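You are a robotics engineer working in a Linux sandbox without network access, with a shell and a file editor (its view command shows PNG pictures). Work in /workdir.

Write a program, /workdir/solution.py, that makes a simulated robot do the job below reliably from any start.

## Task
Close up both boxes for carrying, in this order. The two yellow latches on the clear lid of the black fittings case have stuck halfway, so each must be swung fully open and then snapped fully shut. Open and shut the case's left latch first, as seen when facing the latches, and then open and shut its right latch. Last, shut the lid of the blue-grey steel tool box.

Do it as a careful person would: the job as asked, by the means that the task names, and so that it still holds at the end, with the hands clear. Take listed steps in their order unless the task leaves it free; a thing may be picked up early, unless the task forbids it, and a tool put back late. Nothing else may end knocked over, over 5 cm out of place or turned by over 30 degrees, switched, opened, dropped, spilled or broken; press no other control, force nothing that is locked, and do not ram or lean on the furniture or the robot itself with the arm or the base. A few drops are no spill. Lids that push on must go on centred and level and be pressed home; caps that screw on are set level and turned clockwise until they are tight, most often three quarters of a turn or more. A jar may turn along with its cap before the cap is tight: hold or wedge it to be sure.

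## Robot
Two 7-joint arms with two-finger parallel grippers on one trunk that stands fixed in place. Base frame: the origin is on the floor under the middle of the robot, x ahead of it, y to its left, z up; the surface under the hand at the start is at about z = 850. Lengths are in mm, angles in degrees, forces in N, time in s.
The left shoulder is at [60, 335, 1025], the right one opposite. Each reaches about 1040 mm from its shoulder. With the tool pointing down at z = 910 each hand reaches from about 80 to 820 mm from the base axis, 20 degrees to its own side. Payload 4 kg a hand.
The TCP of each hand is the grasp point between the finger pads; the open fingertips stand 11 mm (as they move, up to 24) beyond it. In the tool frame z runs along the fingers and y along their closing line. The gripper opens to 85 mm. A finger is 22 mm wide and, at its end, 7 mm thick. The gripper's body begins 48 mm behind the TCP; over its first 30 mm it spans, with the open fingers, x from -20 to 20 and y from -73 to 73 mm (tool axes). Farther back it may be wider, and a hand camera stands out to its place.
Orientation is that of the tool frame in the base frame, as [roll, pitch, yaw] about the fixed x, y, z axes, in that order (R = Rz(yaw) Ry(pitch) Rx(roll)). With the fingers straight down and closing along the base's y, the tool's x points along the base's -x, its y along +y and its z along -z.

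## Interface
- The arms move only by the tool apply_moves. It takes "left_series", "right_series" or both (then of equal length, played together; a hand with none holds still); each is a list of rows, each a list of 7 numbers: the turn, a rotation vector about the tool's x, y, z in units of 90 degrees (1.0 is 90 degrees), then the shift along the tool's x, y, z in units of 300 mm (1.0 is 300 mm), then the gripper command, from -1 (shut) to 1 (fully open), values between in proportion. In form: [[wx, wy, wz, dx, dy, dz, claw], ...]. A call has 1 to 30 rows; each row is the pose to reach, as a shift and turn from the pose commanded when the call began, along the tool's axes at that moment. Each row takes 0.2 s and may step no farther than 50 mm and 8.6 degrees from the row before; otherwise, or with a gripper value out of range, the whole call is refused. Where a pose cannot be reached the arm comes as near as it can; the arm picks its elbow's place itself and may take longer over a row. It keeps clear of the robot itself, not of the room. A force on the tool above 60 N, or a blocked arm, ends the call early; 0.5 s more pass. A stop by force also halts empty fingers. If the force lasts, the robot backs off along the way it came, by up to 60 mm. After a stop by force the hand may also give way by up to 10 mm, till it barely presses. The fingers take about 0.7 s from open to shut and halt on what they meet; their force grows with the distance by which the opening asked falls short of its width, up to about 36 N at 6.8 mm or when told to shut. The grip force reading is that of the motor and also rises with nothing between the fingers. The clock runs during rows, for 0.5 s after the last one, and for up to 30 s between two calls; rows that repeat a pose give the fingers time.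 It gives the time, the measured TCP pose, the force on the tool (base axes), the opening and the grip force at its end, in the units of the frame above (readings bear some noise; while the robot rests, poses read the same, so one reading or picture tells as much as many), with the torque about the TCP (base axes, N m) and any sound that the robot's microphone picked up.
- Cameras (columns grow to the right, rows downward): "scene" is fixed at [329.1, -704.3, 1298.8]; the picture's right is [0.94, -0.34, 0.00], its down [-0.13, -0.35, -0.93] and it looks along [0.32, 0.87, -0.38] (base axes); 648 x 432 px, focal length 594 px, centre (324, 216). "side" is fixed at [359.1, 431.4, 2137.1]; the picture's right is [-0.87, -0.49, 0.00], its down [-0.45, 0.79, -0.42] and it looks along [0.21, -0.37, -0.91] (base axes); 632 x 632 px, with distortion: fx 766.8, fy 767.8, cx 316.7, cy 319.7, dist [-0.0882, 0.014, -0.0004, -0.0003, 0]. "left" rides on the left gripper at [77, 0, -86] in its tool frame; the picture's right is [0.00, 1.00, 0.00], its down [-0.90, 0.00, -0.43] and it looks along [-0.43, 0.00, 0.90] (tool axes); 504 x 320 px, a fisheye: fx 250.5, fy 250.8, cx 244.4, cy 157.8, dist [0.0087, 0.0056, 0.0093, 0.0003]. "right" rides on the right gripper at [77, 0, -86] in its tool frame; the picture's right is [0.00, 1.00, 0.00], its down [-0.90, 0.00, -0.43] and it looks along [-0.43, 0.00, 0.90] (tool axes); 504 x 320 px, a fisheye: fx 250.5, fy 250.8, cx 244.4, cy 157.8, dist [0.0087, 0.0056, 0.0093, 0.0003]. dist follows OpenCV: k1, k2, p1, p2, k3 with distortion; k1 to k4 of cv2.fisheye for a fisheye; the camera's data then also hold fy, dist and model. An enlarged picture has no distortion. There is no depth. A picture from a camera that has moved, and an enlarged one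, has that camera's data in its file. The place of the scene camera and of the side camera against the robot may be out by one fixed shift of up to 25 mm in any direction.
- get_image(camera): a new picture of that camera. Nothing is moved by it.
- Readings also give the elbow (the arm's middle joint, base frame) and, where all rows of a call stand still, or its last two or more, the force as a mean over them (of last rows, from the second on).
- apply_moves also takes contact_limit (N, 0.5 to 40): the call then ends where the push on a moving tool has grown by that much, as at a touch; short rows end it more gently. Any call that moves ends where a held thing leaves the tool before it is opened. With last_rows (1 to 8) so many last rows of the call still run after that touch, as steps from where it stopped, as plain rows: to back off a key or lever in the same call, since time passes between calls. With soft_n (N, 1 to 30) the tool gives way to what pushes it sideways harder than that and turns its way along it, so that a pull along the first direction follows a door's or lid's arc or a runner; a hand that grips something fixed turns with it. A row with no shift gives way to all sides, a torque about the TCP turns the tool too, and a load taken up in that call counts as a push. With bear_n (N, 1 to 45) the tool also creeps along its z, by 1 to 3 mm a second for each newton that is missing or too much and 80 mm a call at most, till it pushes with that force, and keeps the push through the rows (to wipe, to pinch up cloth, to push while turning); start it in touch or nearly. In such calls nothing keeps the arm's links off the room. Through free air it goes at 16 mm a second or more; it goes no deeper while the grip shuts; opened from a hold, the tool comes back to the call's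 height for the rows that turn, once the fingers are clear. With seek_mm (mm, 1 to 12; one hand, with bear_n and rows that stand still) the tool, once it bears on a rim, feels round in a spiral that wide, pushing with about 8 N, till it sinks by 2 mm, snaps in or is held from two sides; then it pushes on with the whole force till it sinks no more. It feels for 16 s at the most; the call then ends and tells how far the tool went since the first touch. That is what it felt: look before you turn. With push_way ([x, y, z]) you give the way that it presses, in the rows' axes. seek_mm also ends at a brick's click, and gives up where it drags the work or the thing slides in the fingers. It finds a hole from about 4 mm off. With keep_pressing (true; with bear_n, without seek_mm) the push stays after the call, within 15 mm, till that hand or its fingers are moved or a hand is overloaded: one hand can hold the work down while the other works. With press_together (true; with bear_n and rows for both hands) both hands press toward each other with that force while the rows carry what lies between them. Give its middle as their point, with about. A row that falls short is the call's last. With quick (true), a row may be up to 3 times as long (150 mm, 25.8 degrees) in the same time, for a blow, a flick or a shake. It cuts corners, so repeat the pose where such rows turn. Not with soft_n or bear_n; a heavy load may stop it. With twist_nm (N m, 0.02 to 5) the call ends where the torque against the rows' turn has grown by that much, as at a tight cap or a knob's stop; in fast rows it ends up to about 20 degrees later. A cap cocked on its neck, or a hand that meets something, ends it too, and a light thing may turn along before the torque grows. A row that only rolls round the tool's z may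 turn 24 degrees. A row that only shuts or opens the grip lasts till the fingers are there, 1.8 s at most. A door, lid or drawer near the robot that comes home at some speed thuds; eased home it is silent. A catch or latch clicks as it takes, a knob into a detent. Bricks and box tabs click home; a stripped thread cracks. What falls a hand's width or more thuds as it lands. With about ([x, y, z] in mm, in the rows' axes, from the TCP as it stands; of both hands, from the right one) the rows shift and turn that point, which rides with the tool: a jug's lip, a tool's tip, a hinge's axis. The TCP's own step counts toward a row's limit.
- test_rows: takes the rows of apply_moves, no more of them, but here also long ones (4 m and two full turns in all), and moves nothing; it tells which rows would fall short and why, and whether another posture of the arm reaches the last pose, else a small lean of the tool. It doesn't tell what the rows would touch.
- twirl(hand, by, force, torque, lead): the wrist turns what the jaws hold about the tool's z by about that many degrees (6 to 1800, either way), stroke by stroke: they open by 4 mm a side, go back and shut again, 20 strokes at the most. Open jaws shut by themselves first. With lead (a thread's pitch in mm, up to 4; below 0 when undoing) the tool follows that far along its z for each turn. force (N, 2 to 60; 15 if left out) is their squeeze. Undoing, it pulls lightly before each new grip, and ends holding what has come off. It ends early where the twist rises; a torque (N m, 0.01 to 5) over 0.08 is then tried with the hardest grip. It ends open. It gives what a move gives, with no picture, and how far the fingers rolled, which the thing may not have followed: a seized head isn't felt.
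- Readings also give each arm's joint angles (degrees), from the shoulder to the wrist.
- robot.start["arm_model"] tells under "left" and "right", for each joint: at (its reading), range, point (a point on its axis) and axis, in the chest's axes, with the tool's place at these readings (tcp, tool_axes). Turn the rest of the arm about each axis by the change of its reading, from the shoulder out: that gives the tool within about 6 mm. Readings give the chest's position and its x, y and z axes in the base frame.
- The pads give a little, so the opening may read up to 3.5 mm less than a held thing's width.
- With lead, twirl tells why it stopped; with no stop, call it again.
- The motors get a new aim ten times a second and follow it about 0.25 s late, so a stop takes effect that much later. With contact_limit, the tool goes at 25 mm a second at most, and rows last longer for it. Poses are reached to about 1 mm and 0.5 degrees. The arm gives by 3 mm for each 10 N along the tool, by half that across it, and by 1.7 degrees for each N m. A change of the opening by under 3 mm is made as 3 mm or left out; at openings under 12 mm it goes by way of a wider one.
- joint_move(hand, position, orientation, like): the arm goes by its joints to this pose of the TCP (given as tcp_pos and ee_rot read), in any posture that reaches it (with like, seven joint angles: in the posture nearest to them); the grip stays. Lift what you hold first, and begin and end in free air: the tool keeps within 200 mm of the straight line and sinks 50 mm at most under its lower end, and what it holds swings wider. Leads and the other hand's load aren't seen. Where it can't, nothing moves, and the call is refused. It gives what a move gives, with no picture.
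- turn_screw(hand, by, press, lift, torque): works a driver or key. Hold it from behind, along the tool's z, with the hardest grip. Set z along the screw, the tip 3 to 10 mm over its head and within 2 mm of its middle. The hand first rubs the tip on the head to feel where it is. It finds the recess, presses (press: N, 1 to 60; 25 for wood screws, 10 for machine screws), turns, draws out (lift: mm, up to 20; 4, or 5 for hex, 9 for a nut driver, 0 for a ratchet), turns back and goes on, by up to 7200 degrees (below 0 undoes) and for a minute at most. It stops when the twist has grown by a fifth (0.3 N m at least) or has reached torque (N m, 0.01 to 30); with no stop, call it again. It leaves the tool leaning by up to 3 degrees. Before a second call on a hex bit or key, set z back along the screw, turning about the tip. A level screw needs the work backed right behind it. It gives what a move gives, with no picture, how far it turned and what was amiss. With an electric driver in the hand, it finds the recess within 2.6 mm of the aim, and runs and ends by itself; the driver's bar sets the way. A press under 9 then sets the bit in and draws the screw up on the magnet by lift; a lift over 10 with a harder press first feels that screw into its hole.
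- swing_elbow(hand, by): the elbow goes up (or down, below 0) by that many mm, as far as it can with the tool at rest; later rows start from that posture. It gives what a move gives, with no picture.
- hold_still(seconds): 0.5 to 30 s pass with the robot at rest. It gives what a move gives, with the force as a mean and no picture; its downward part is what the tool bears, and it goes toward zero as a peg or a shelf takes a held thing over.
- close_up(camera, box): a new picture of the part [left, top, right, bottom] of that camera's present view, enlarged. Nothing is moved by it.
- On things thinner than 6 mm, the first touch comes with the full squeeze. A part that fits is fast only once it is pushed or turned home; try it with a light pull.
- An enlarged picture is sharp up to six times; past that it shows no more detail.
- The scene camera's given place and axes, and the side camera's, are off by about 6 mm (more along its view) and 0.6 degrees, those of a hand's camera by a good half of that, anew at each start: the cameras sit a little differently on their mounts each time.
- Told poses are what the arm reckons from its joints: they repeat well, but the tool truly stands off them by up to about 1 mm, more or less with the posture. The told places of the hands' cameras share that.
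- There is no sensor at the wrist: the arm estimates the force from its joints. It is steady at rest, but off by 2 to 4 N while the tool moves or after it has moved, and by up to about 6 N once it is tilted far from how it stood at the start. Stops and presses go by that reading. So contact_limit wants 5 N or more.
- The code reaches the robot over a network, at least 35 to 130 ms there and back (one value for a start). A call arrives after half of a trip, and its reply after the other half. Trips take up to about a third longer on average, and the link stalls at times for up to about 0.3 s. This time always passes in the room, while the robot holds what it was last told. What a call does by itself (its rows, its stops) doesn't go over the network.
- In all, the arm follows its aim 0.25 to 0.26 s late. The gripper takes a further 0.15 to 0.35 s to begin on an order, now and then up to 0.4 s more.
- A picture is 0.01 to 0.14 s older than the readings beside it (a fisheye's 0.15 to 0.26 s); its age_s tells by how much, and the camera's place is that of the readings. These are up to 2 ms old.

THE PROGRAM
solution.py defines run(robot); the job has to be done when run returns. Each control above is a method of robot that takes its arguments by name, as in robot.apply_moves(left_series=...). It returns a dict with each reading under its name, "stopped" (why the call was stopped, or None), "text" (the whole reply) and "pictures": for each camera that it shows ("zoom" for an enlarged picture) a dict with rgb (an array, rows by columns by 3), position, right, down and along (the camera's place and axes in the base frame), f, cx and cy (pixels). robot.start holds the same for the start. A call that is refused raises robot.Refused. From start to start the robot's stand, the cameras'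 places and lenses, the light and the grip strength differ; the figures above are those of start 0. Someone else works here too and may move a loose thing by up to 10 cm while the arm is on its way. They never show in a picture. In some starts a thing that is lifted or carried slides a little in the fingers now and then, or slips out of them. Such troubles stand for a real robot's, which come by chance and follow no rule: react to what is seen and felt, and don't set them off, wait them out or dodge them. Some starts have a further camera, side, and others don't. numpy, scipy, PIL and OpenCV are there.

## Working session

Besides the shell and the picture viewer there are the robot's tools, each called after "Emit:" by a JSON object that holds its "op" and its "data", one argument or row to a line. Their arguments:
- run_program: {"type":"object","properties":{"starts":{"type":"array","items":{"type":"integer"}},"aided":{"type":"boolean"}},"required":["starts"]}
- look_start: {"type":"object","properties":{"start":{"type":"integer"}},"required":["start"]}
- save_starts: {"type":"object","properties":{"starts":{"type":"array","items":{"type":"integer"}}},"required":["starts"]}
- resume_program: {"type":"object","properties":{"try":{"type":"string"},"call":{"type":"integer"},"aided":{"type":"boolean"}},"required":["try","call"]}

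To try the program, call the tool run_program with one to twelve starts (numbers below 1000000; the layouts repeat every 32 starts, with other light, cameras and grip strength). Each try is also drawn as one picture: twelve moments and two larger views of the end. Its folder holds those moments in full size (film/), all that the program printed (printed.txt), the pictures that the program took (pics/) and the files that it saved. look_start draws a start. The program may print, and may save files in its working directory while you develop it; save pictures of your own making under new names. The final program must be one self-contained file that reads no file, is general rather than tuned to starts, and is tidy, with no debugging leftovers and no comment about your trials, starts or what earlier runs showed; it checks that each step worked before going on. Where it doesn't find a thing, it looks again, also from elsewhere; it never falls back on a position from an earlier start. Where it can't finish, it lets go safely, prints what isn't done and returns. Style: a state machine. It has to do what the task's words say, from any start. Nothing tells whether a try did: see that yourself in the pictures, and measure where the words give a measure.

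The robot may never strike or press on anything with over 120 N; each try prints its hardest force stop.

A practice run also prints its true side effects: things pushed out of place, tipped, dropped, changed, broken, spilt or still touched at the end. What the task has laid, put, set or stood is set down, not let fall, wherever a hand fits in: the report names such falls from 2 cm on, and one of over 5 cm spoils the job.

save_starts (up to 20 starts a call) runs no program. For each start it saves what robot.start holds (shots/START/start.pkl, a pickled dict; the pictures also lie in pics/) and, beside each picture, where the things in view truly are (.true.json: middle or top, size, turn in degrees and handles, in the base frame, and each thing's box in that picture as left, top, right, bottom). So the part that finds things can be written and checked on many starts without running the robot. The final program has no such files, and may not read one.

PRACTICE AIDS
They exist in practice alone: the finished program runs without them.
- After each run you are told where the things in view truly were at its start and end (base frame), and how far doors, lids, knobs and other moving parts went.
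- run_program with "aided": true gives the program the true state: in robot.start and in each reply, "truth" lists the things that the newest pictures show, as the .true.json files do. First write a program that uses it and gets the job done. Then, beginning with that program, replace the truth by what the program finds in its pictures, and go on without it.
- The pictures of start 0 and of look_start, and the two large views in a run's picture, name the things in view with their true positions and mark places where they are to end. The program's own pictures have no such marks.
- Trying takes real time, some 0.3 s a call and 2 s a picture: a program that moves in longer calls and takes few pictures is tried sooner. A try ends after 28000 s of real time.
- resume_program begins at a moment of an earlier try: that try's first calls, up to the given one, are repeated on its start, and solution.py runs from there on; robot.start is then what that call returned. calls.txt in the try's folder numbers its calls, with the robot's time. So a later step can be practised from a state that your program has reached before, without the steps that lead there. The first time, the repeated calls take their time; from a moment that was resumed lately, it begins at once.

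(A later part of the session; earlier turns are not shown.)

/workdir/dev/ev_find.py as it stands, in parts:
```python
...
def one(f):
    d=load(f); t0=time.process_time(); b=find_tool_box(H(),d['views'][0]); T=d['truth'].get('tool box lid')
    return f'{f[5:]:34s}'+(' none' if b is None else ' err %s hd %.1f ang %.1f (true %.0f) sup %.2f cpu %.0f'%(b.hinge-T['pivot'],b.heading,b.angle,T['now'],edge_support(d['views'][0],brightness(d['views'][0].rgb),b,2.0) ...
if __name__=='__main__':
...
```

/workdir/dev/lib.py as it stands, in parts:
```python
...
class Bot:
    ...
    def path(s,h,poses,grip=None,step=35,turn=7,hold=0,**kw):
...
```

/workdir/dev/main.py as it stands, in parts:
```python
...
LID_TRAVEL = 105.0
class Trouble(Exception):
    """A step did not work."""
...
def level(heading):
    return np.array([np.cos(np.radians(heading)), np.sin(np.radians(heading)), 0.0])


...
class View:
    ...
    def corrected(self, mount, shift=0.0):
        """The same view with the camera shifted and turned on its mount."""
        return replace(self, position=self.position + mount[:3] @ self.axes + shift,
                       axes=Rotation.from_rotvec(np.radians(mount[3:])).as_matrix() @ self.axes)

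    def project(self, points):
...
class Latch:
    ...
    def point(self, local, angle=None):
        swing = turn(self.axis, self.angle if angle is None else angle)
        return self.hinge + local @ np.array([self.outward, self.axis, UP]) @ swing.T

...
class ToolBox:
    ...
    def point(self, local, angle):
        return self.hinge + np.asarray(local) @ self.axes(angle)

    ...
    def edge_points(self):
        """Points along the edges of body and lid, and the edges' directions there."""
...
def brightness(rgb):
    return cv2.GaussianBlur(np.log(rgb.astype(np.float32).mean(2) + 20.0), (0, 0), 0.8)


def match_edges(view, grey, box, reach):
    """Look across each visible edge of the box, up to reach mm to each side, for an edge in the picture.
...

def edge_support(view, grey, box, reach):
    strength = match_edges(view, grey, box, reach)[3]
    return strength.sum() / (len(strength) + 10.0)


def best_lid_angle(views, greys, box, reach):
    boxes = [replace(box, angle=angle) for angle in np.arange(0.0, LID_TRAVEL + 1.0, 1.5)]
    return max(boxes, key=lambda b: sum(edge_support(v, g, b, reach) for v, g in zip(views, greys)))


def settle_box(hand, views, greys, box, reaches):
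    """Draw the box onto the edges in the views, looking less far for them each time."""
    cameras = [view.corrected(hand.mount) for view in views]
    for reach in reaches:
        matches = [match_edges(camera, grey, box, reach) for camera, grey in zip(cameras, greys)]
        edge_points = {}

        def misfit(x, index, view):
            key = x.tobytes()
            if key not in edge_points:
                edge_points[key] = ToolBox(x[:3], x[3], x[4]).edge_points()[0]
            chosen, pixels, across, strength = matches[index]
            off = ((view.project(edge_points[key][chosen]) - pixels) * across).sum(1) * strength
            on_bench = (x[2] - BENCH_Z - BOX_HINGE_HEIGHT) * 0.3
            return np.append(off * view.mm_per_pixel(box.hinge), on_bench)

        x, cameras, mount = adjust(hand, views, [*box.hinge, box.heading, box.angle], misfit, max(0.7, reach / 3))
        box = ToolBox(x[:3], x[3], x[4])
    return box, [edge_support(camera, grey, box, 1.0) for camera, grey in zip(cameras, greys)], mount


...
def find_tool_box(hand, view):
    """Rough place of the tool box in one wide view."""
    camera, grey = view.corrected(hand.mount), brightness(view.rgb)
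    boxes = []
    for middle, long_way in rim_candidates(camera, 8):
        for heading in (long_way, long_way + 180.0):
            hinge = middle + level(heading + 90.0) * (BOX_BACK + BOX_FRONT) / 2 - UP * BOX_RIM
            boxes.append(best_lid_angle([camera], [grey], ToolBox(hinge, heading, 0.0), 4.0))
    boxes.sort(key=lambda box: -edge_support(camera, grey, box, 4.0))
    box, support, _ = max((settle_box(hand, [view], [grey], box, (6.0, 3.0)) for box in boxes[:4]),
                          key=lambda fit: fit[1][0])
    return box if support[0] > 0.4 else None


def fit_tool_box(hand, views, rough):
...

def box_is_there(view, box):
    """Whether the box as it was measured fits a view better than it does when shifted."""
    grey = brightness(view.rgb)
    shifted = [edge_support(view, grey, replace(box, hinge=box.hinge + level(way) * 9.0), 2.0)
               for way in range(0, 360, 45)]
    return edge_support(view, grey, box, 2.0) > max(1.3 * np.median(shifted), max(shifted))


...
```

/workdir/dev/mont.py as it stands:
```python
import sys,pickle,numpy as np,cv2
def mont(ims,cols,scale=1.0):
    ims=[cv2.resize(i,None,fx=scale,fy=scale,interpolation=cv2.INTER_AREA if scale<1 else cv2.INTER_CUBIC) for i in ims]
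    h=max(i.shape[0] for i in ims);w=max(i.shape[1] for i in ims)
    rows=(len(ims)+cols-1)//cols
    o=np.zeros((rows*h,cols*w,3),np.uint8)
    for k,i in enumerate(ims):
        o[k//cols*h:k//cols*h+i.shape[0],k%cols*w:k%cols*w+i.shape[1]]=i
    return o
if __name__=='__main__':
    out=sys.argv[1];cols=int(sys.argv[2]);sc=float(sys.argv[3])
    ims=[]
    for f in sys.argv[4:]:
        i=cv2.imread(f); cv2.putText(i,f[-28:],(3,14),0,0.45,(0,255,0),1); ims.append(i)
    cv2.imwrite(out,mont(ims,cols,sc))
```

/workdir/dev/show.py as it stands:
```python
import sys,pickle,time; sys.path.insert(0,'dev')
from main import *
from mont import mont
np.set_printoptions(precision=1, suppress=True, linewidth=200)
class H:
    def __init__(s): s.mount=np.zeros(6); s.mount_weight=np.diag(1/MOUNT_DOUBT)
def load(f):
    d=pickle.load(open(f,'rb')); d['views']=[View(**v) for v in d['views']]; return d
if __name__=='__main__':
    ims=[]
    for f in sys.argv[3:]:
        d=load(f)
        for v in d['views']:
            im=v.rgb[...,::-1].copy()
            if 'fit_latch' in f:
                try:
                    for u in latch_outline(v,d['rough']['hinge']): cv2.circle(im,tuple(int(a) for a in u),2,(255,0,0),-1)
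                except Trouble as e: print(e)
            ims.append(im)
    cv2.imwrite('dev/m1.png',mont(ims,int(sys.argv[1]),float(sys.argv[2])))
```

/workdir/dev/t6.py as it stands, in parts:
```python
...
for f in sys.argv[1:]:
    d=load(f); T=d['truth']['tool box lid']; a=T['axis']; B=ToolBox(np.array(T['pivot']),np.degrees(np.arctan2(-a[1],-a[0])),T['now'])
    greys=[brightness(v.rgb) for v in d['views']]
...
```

View /workdir/dev/m1.png

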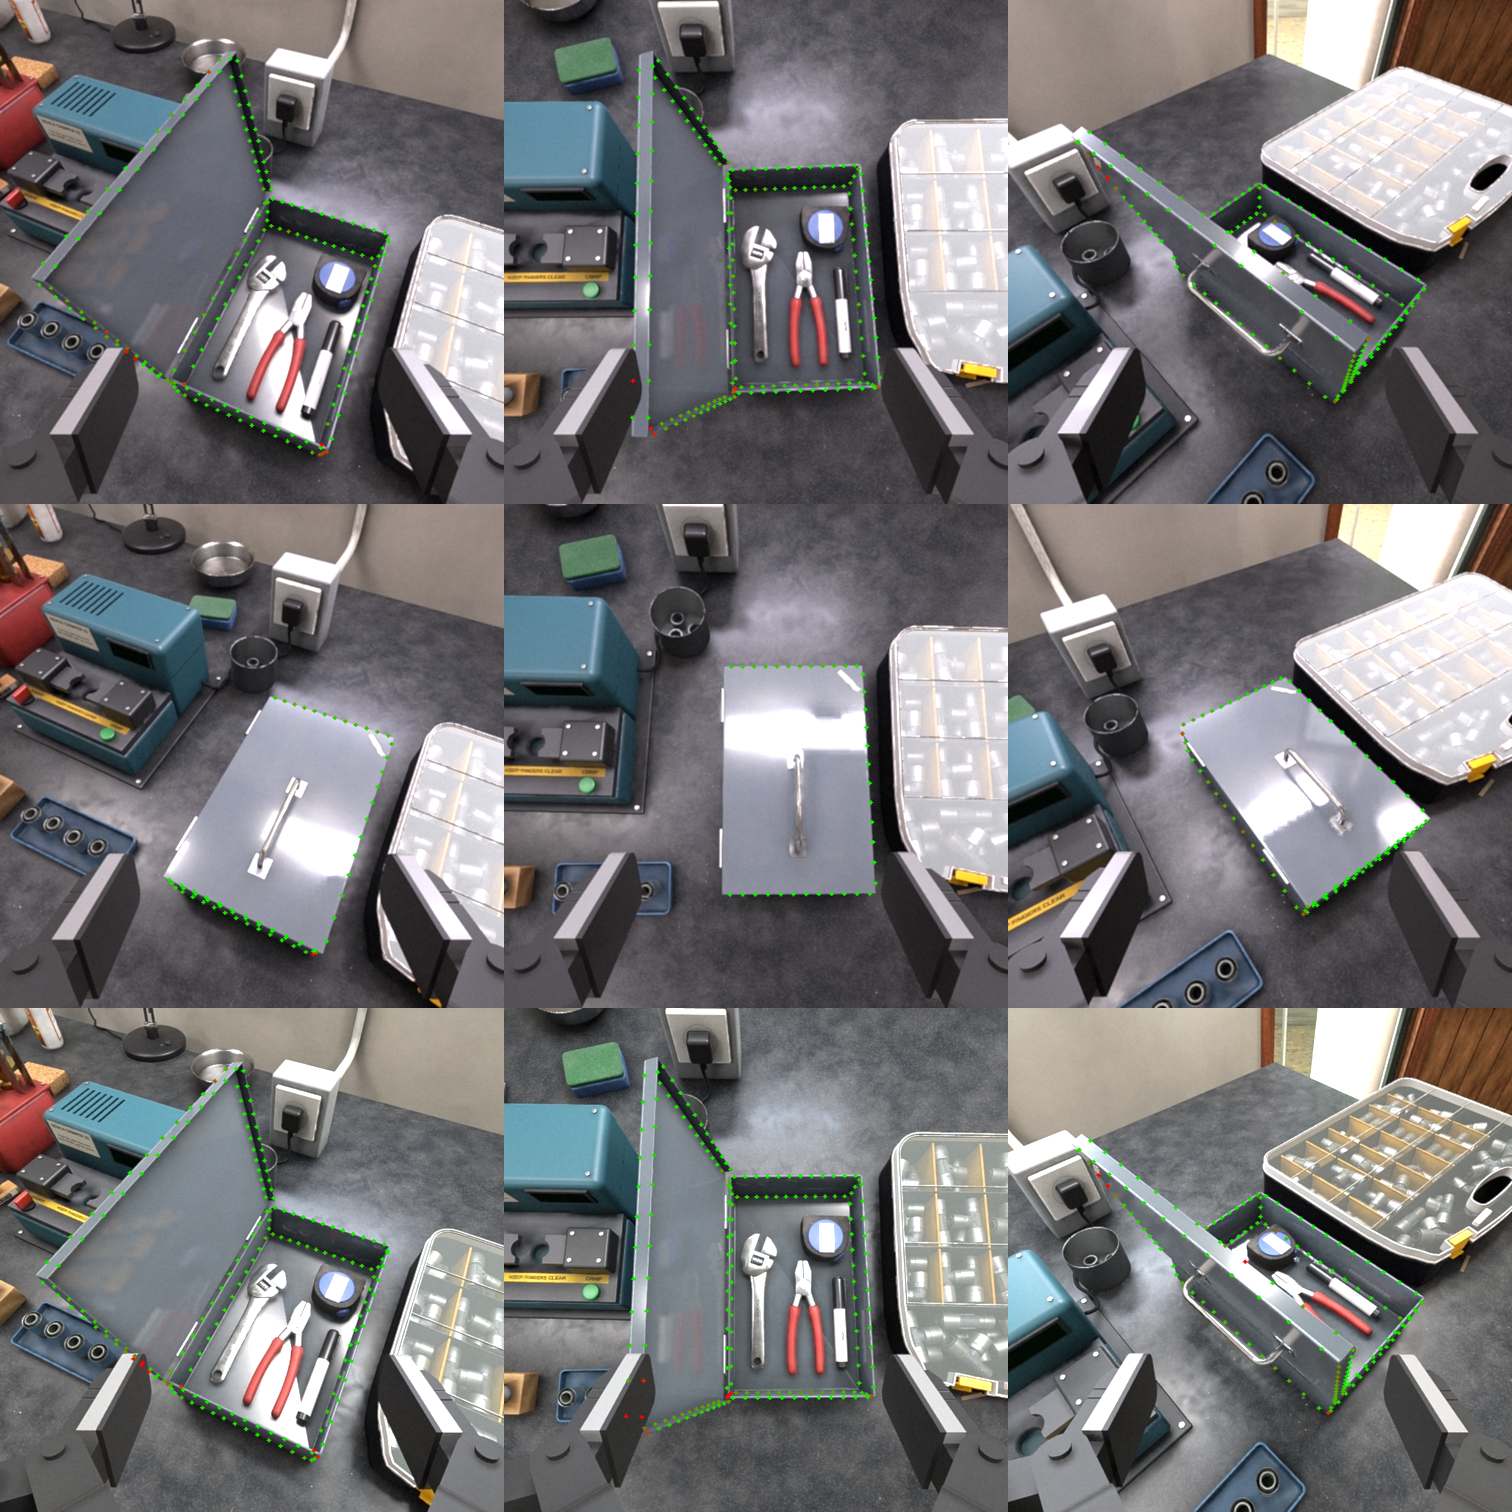

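```bash
cd /workdir; cat > dev/t7.py <<'E'
import sys,glob; sys.path.insert(0,'dev')
from show import *
for f in sorted(glob.glob('runs/*/D*findbox.pkl'))+sorted(glob.glob('runs/*/D*fit_tool_box.pkl')):
    d=load(f); T=d['truth']['tool box lid']; a=T['axis']; B=ToolBox(np.array(T['pivot']),np.degrees(np.arctan2(-a[1],-a[0])),T['now'])
    greys=[brightness(v.rgb) for v in d['views']]
    h=H(); b,sup,m=settle_box(h,d['views'],greys,B,(10,6,3)); cams=[v.corrected(m[0]) for v in d['views']]
    fl=ToolBox(b.point([0,204,0],0),b.heading+180,0)
    A=np.arange(0,106,1.5); out=''
    S={k:[np.concatenate([match_edges(c,g,replace(bb,angle=a),4.0)[3] for c,g in zip(cams,greys)]) for a in A] for k,bb in (('same',b),('flip',fl))}
    for base in (0.4,0.5,0.6):
        e={k:np.array([(s-base).sum() for s in S[k]])/len(cams) for k in S}
        near=np.abs(A-T['now'])<6; i=np.argmax(np.where(near,-99,e['same'])); j=np.argmax(np.where((A<6)&(T['now']<6),-99,e['flip']))
        out+=' | %4.1f  oth %4.1f@%3.0f flip %4.1f@%3.0f'%(e['same'][near].max(),e['same'][i],A[i],e['flip'][j],A[j])
    print('%-22s %3.0f'%(f[5:27],T['now']),out)
E
OMP_NUM_THREADS=1 python3 dev/t7.py
```

```text
010_start2/D13_findbox 105  | 67.8  oth 51.9@ 99 flip 48.3@ 78 | 50.2  oth 34.3@ 99 flip 32.3@ 78 | 32.6  oth 16.7@ 99 flip 17.5@ 76
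011_start1/D13_findbox 105  | 63.1  oth 48.2@ 99 flip 51.5@ 78 | 47.5  oth 32.6@ 99 flip 36.9@ 78 | 31.9  oth 18.6@ 78 flip 22.3@ 78
011_start3/D13_findbox 105  | 75.6  oth 54.2@ 99 flip 52.3@ 72 | 59.0  oth 37.7@ 99 flip 36.7@ 72 | 42.4  oth 21.2@ 99 flip 21.1@ 72
011_start4/D13_findbox 105  | 72.0  oth 55.9@ 99 flip 49.6@ 80 | 55.3  oth 39.3@ 99 flip 34.1@ 80 | 38.6  oth 22.7@ 99 flip 18.6@ 80
011_start5/D13_findbox 105  | 69.0  oth 56.3@ 99 flip 48.0@ 86 | 53.0  oth 40.5@ 99 flip 33.3@ 86 | 37.0  oth 24.7@ 99 flip 18.6@ 86
011_start6/D19_findbox 105  | 69.6  oth 52.4@ 99 flip 48.5@ 80 | 53.5  oth 36.5@ 99 flip 33.5@ 80 | 37.4  oth 20.6@ 99 flip 18.5@ 80
011_start7/D13_findbox 105  | 68.0  oth 52.1@ 99 flip 47.7@ 78 | 50.4  oth 34.5@ 99 flip 31.6@ 78 | 32.8  oth 16.9@ 99 flip 15.5@ 78
014_start6/D17_findbox 105  | 66.9  oth 50.9@ 99 flip 49.2@ 80 | 50.9  oth 35.0@ 99 flip 34.2@ 80 | 34.9  oth 19.1@ 99 flip 19.2@ 80
020_start4/D13_findbox 105  | 71.7  oth 54.7@ 99 flip 51.2@ 80 | 55.0  oth 38.1@ 99 flip 35.6@ 80 | 38.3  oth 21.5@ 99 flip 20.0@ 80
020_start4/D16_findbox  -0  | 35.1  oth 31.7@  6 flip 34.2@  8 | 27.6  oth 24.0@  6 flip 24.9@  8 | 20.1  oth 16.3@  6 flip 15.6@  8
020_start6/D13_findbox 105  | 65.7  oth 50.2@ 99 flip 48.8@ 80 | 49.7  oth 34.3@ 99 flip 33.8@ 80 | 33.7  oth 18.8@ 76 flip 18.8@ 80
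020_start7/D13_findbox 105  | 68.2  oth 50.8@ 99 flip 48.1@ 78 | 50.5  oth 33.2@ 99 flip 31.8@ 78 | 32.8  oth 16.6@  0 flip 15.9@  0
020_start7/D14_findbox 105  | 67.8  oth 47.2@ 99 flip 41.4@ 64 | 51.3  oth 30.9@ 99 flip 25.4@ 64 | 34.8  oth 15.1@ 96 flip 11.8@  0
020_start7/D15_findbox 105  | 66.0  oth 56.8@ 99 flip 34.7@ 94 | 48.0  oth 38.9@ 99 flip 18.9@ 94 | 30.0  oth 21.0@ 99 flip  6.6@  0
010_start2/D14_fit_too 105  | 72.1  oth 53.6@ 99 flip 41.2@ 88 | 55.4  oth 37.3@ 99 flip 23.8@ 88 | 38.7  oth 20.9@ 99 flip 12.2@  0
010_start2/D16_fit_too  -0  | 25.7  oth 18.8@ 14 flip 23.7@  6 | 19.8  oth 12.1@ 14 flip 17.0@  6 | 13.9  oth  6.1@  6 flip 10.2@  6
011_start1/D14_fit_too 105  | 73.3  oth 52.9@ 99 flip 39.9@ 84 | 56.7  oth 36.6@ 99 flip 22.7@ 84 | 40.1  oth 20.3@ 99 flip 10.1@  0
011_start1/D16_fit_too  -0  | 28.0  oth 22.3@  9 flip 26.9@  6 | 22.0  oth 15.8@  9 flip 19.7@  6 | 16.1  oth  9.3@  9 flip 12.4@  6
011_start3/D14_fit_too 105  | 75.7  oth 54.6@ 99 flip 43.7@ 90 | 59.0  oth 38.3@ 99 flip 26.2@ 90 | 42.3  oth 21.9@ 99 flip 13.9@  0
011_start3/D16_fit_too  -0  | 29.1  oth 23.4@  9 flip 26.9@  6 | 23.1  oth 16.9@  9 flip 19.7@  6 | 17.1  oth 10.8@  6 flip 12.5@  6
011_start4/D14_fit_too 105  | 70.6  oth 50.0@ 99 flip 36.9@ 86 | 54.0  oth 33.6@ 99 flip 19.9@ 75 | 37.4  oth 17.3@ 99 flip  9.3@  0
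011_start4/D16_fit_too  -0  | 25.8  oth 19.0@ 12 flip 24.3@  6 | 19.8  oth 12.2@ 12 flip 17.5@  6 | 13.8  oth  5.5@ 12 flip 10.6@  6
011_start5/D14_fit_too 105  | 73.4  oth 54.3@ 99 flip 42.1@ 86 | 56.7  oth 37.9@ 99 flip 24.9@ 86 | 40.1  oth 21.5@ 99 flip 12.7@  0
011_start5/D16_fit_too  -0  | 28.5  oth 23.0@  9 flip 26.8@  6 | 22.5  oth 16.8@  6 flip 19.6@  6 | 16.6  oth 10.7@  6 flip 12.4@  6
011_start6/D20_fit_too 105  | 73.5  oth 53.4@ 99 flip 39.3@ 84 | 56.9  oth 37.1@ 99 flip 22.4@ 84 | 40.3  oth 20.8@ 99 flip 12.0@  0
011_start6/D22_fit_too  -0  | 24.9  oth 17.8@ 15 flip 19.4@  8 | 18.9  oth 11.1@ 12 flip 12.4@  6 | 12.9  oth  4.4@ 12 flip  5.6@  6
011_start7/D14_fit_too 105  | 72.2  oth 54.7@ 99 flip 43.5@ 86 | 55.6  oth 38.3@ 99 flip 26.4@ 86 | 38.9  oth 22.0@ 99 flip 12.9@  0
011_start7/D16_fit_too  -0  | 26.5  oth 18.4@  6 flip 24.4@  6 | 20.6  oth 12.5@  6 flip 17.6@  6 | 14.7  oth  6.5@  6 flip 10.8@  6
014_start6/D18_fit_too 105  | 73.2  oth 54.0@ 99 flip 41.4@ 86 | 56.6  oth 37.6@ 99 flip 24.1@ 86 | 40.0  oth 21.3@ 99 flip 12.2@  0
014_start6/D20_fit_too  -0  | 25.4  oth 19.6@ 12 flip 21.6@  6 | 19.4  oth 12.9@ 12 flip 14.4@  6 | 13.4  oth  6.2@ 12 flip  7.2@  6
020_start4/D14_fit_too 105  | 69.9  oth 49.6@ 99 flip 37.3@ 86 | 53.3  oth 33.3@ 99 flip 20.0@ 86 | 36.7  oth 17.1@ 99 flip  9.6@  0
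020_start4/D17_fit_too  -0  | 24.9  oth 17.9@ 12 flip 24.2@  6 | 19.0  oth 11.7@  6 flip 17.0@  6 | 13.0  oth  5.8@  6 flip  9.8@  6
020_start6/D14_fit_too 105  | 72.9  oth 53.3@ 99 flip 40.4@ 86 | 56.3  oth 37.0@ 99 flip 23.1@ 86 | 39.6  oth 20.7@ 99 flip 12.3@  0
020_start6/D16_fit_too  -0  | 25.1  oth 20.1@ 12 flip 19.5@  6 | 19.1  oth 13.4@ 12 flip 12.6@  6 | 13.1  oth  6.7@ 12 flip  5.8@  6
020_start7/D16_fit_too 105  | 73.5  oth 55.3@ 99 flip 42.8@ 86 | 56.8  oth 38.9@ 99 flip 25.6@ 86 | 40.1  oth 22.5@ 99 flip 13.1@  0
020_start7/D18_fit_too  -0  | 28.4  oth 23.4@  9 flip 26.6@  6 | 22.4  oth 16.9@  9 flip 19.4@  6 | 16.4  oth 10.6@  6 flip 12.2@  6
```

```bash
cd /workdir; python3 - <<'E'
s=open('dev/main.py').read()
a=s.index('def edge_support'); b=s.index('def settle_box')
s=s[:a]+'''def edge_support(view, grey, box, reach):
    """How well the box's visible edges show in a view, from 0 to 1."""
    strength = match_edges(view, grey, box, reach)[3]
    return strength.sum() / (len(strength) + 10.0)


def edge_evidence(view, grey, box, reach):
    """How much more edge the box explains than clutter would; this compares boxes that show unlike edges."""
    return (match_edges(view, grey, box, reach)[3] - 0.6).sum()


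def best_lid_angle(views, greys, box, reach):
    boxes = [replace(box, angle=angle) for angle in np.arange(0.0, LID_TRAVEL + 1.0, 1.5)]
    return max(boxes, key=lambda b: sum(edge_evidence(v, g, b, reach) for v, g in zip(views, greys)))


'''+s[b:]
a=s.index('    boxes.sort(key=lambda box'); b=s.index('def box_is_there')
s=s[:a]+'''    boxes.sort(key=lambda box: -edge_evidence(camera, grey, box, 4.0))
    fits = [settle_box(hand, [view], [grey], box, (8.0, 5.0, 3.0)) for box in boxes[:4]]
    box, (camera,), _ = max(fits, key=lambda fit: edge_evidence(fit[1][0], grey, fit[0], 2.0))
    return box if edge_support(camera, grey, box, 1.0) > 0.55 else None


def fit_tool_box(hand, views, rough):
    """The box whose edges best explain several views."""
    greys = [brightness(view.rgb) for view in views]
    box, cameras = rough, [view.corrected(hand.mount) for view in views]
    for reaches in ((10.0, 6.0, 4.0), (4.0, 2.5, 1.5)):
        box, cameras, mount = settle_box(hand, views, greys, best_lid_angle(cameras, greys, box, 5.0), reaches)
    hand.support = [edge_support(camera, grey, box, 1.0) for camera, grey in zip(cameras, greys)]
    if min(edge_support(camera, grey, box, 1.0) for camera, grey in zip(cameras, greys)) < 0.55:
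        raise Trouble("the views of the tool box do not agree")
    hand.mount, hand.mount_weight = mount
    return box


'''+s[b:]
s=s.replace("    return box, [edge_support(camera, grey, box, 1.0) for camera, grey in zip(cameras, greys)], mount\n","    return box, cameras, mount\n")
open('dev/main.py','w').write(s)
E
cat > dev/ev_box.py <<'E'
import sys,glob,time; sys.path.insert(0,'dev')
from show import *
from multiprocessing import Pool
def one(run):
    out=[]; h=H(); b=None
    for f in sorted(glob.glob(run+'/D*box*.pkl')):
        d=load(f); t0=time.process_time(); T=d['truth'].get('tool box lid'); x=''
        try:
            if 'findbox' in f:
                n=find_tool_box(h,d['views'][0])
                if n is None: out.append(f+' none'); continue
                b=n; x='sup %.2f'%edge_support(d['views'][0].corrected(h.mount),brightness(d['views'][0].rgb),b,1.0)
            elif 'fit_tool' in f: b=fit_tool_box(h,d['views'],b); x='sup %s mount %s'%(np.array(getattr(h,'support',0))*100,h.mount[:3])
            else:
                v=replace(d['views'][0]).corrected(h.mount); g=brightness(v.rgb)
                sh=[edge_support(v,g,replace(b,hinge=b.hinge+level(w)*9.0),2.0) for w in range(0,360,45)]
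                x='there %s %.2f vs %s'%(box_is_there(v,b),edge_support(v,g,b,2.0),(np.array(sh)*100).round())
        except Trouble as e: x=str(e)+str(h.support)
        out.append(f'{f[5:28]:24s} err %s hd %.1f ang %.1f (true %.0f) %s cpu %.0f'%(b.hinge-T['pivot'],b.heading,b.angle,T['now'],x,time.process_time()-t0))
    return out
if __name__=='__main__':
    cv2.setNumThreads(1)
    with Pool(2) as p:
        for s in p.imap(one,sorted(sum((glob.glob(a) for a in sys.argv[1:]),[]))):
            for x in s: print(x)
E
OMP_NUM_THREADS=1 python3 dev/ev_box.py 'runs/010*' 'runs/011*' 'runs/020*'
```

```text
010_start2/D13_findbox.  err [ 0.6  1.  -5.9] hd 2.9 ang 106.4 (true 105) sup 0.70 cpu 3
010_start2/D14_fit_tool  err [-1.4  0.6  0.8] hd 1.4 ang 104.9 (true 105) sup [77.3 76.8 75.3] mount [-0.9  0.6 -2.9] cpu 1
010_start2/D15_box_is_t  err [-1.4  0.6  0.8] hd 1.4 ang 104.9 (true 105) there True 0.52 vs [49. 37. 29. 43. 41. 34. 27. 48.] cpu 0
010_start2/D16_fit_tool  err [-0.6 -1.9  2.2] hd 1.5 ang -0.0 (true -0) sup [72.5 68.  70.4] mount [-0.8  0.8 -2. ] cpu 1
011_start1/D13_findbox.  err [ 2.5  2.  -1.3] hd 1.0 ang 105.4 (true 105) sup 0.74 cpu 4
011_start1/D14_fit_tool  err [-3.   2.8  0.6] hd 1.9 ang 104.8 (true 105) sup [76.8 76.6 77.7] mount [-1.6  1.6 -0.1] cpu 1
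011_start1/D15_box_is_t  err [-3.   2.8  0.6] hd 1.9 ang 104.8 (true 105) there False 0.50 vs [43. 35. 31. 46. 42. 34. 29. 42.] cpu 0
011_start1/D16_fit_tool  err [-1.7 -0.3  2. ] hd 1.9 ang 0.1 (true -0) sup [72.9 69.9 76. ] mount [-1.6  1.9  1.6] cpu 1
011_start3/D13_findbox.  err [ 1.5  3.9 -2.4] hd 2.5 ang 105.8 (true 105) sup 0.80 cpu 3
011_start3/D14_fit_tool  err [-1.5  2.6  0.4] hd 1.7 ang 105.1 (true 105) sup [80.9 77.3 77.2] mount [-0.3  1.8 -1.3] cpu 1
011_start3/D15_box_is_t  err [-1.5  2.6  0.4] hd 1.7 ang 105.1 (true 105) there True 0.51 vs [51. 39. 27. 49. 41. 34. 22. 40.] cpu 0
011_start3/D16_fit_tool  err [-0.8  1.2  1.2] hd 2.0 ang 0.1 (true -0) sup [74.8 70.9 78. ] mount [-0.   1.7 -0.9] cpu 1
011_start4/D13_findbox.  err [ 6.2  6.5 -5.5] hd 1.6 ang 105.0 (true 105) sup 0.76 cpu 3
011_start4/D14_fit_tool  err [-3.4  2.2  0.4] hd 1.6 ang 104.9 (true 105) sup [69.2 69.4 66.5] mount [-0.8  2.  -0.2] cpu 1
011_start4/D15_box_is_t  err [-3.4  2.2  0.4] hd 1.6 ang 104.9 (true 105) there False 0.42 vs [42. 26. 25. 36. 34. 37. 32. 44.] cpu 0
011_start4/D16_fit_tool  err [ 1.8  2.6 -3. ] hd 1.4 ang 1.2 (true -0) sup [73.6 67.6 67.8] mount [-0.7  2.1 -2.2] cpu 1
011_start5/D13_findbox.  err [ 6.5  0.2 -0.2] hd 0.9 ang 105.7 (true 105) sup 0.77 cpu 3
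011_start5/D14_fit_tool  err [-0.4  0.7  1.7] hd 1.4 ang 104.8 (true 105) sup [77.9 76.6 77.7] mount [-1.6  2.7  0.2] cpu 1
011_start5/D15_box_is_t  err [-0.4  0.7  1.7] hd 1.4 ang 104.8 (true 105) there False 0.49 vs [49. 34. 32. 45. 38. 31. 22. 46.] cpu 0
011_start5/D16_fit_tool  err [ 0.6 -0.9  1.9] hd 1.6 ang -0.0 (true -0) sup [73.6 70.2 77.6] mount [-1.4  2.9  1.8] cpu 1
011_start6/D19_findbox.  err [  5.6   4.7 -13.6] hd 1.0 ang 105.2 (true 105) sup 0.78 cpu 3
011_start6/D20_fit_tool  err [-2.7  3.3 -4.7] hd 1.8 ang 105.3 (true 105) sup [79.3 75.4 71.1] mount [-2.5  3.2 -5.1] cpu 1
011_start6/D21_box_is_t  err [-2.7  3.3 -4.7] hd 1.8 ang 105.3 (true 105) there False 0.33 vs [30. 22. 20. 24. 42. 53. 58. 53.] cpu 0
011_start6/D22_fit_tool  err [-1.1  2.3 -1.3] hd 1.7 ang 0.0 (true -0) sup [72.1 64.2 69.8] mount [-2.2  2.  -7.4] cpu 1
011_start7/D13_findbox.  err [ 1.3 -1.4 -3.4] hd 1.4 ang 104.0 (true 105) sup 0.71 cpu 3
011_start7/D14_fit_tool  err [-4.2 -1.7  0.8] hd 1.2 ang 105.5 (true 105) sup [62.  66.8 75.3] mount [-1.5  4.1 -0.6] cpu 1
011_start7/D15_box_is_t  err [-4.2 -1.7  0.8] hd 1.2 ang 105.5 (true 105) there False 0.50 vs [43. 30. 25. 40. 47. 40. 30. 53.] cpu 0
011_start7/D16_fit_tool  err [-1.2 -3.9 -0.3] hd 1.4 ang -0.1 (true -0) sup [73.  70.1 70.8] mount [-2.2  3.7 -2.3] cpu 1
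020_start4/D13_findbox.  err [ 5.7  6.3 -5.6] hd 1.7 ang 105.1 (true 105) sup 0.77 cpu 3
020_start4/D14_fit_tool  err [-3.2  1.8  0.5] hd 1.4 ang 104.6 (true 105) sup [67.6 69.  67.2] mount [ 1.   1.8 -0.3] cpu 1
020_start4/D15_box_is_t  err [-3.2 -0.2  0.5] hd 1.4 ang 104.6 (true -0) there False 0.39 vs [42. 36. 29. 33. 35. 35. 32. 35.] cpu 0
020_start4/D16_findbox.  err [ 3.1  1.7 -0.7] hd 1.2 ang 0.4 (true -0) sup 0.75 cpu 3
020_start4/D17_fit_tool  err [ 1.8 -0.7 -0.7] hd 1.1 ang 0.3 (true -0) sup [74.3 63.3 66.5] mount [ 0.9  1.2 -2.8] cpu 1
020_start6/D13_findbox.  err [  5.9   5.6 -13.4] hd 1.2 ang 105.1 (true 105) sup 0.76 cpu 3
020_start6/D14_fit_tool  err [-1.5  3.4 -2.9] hd 1.4 ang 105.0 (true 105) sup [79.1 75.4 72.6] mount [-0.4  2.5 -6.6] cpu 1
020_start6/D15_box_is_t  err [-1.5  3.4 -2.9] hd 1.4 ang 105.0 (true 105) there False 0.44 vs [34. 21. 24. 32. 42. 46. 54. 52.] cpu 0
020_start6/D16_fit_tool  err [ 0.1  1.9 -1. ] hd 1.5 ang 0.1 (true -0) sup [72.4 65.  70.9] mount [ 0.1  1.8 -8.1] cpu 1
020_start7/D13_findbox.  err [ 1.8 -3.4 -6.6] hd 1.2 ang 105.1 (true 105) sup 0.72 cpu 3
020_start7/D14_findbox.  err [ 1.6 -6.2 -3.6] hd 1.4 ang 105.5 (true 105) sup 0.74 cpu 3
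020_start7/D15_findbox.  err [ 2.2 -1.7 -5.4] hd 1.2 ang 104.1 (true 105) sup 0.70 cpu 3
020_start7/D16_fit_tool  err [-5.7 -2.2  0.2] hd 1.2 ang 105.4 (true 105) sup [59.2 66.4 75.7] mount [-0.3  4.8 -0.8] cpu 1
020_start7/D17_box_is_t  err [-5.7 -2.2  0.2] hd 1.2 ang 105.4 (true 105) there False 0.44 vs [41. 33. 30. 44. 43. 27. 31. 41.] cpu 0
020_start7/D18_fit_tool  err [-2.7 -3.7 -1.2] hd 1.5 ang -0.1 (true -0) sup [72.8 70.4 76.7] mount [-1.9  4.2 -2.5] cpu 1
```

```bash
cd /workdir; cat > dev/t8.py <<'E'
import sys,glob; sys.path.insert(0,'dev')
from show import *
ims=[]
for f in sys.argv[1:]:
    d=load(f); b=ToolBox(**d['obj']); c=d['views'][0]; g=brightness(c.rgb)
    ch,px,ac,st=match_edges(c,g,b,2)
    im=cv2.convertScaleAbs(c.rgb[...,::-1],alpha=1.3)
    for p,s in zip(c.project(b.edge_points()[0][ch]),st): cv2.circle(im,tuple(int(a*16) for a in p),24,(0,int(255*s),int(255*(1-s))),-1,cv2.LINE_AA,4)
    for p in c.project(b.point([[x,102,30] for x in range(-60,61,10)],b.angle)): cv2.circle(im,tuple(int(a*16) for a in p),24,(255,0,0),-1,cv2.LINE_AA,4)
    ims.append(im)
cv2.imwrite('dev/m1.png',mont(ims,2,1.5))
E
python3 dev/t8.py runs/011_start[1467]/D*box_is_there.pkl
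```

```text
(no output)
```

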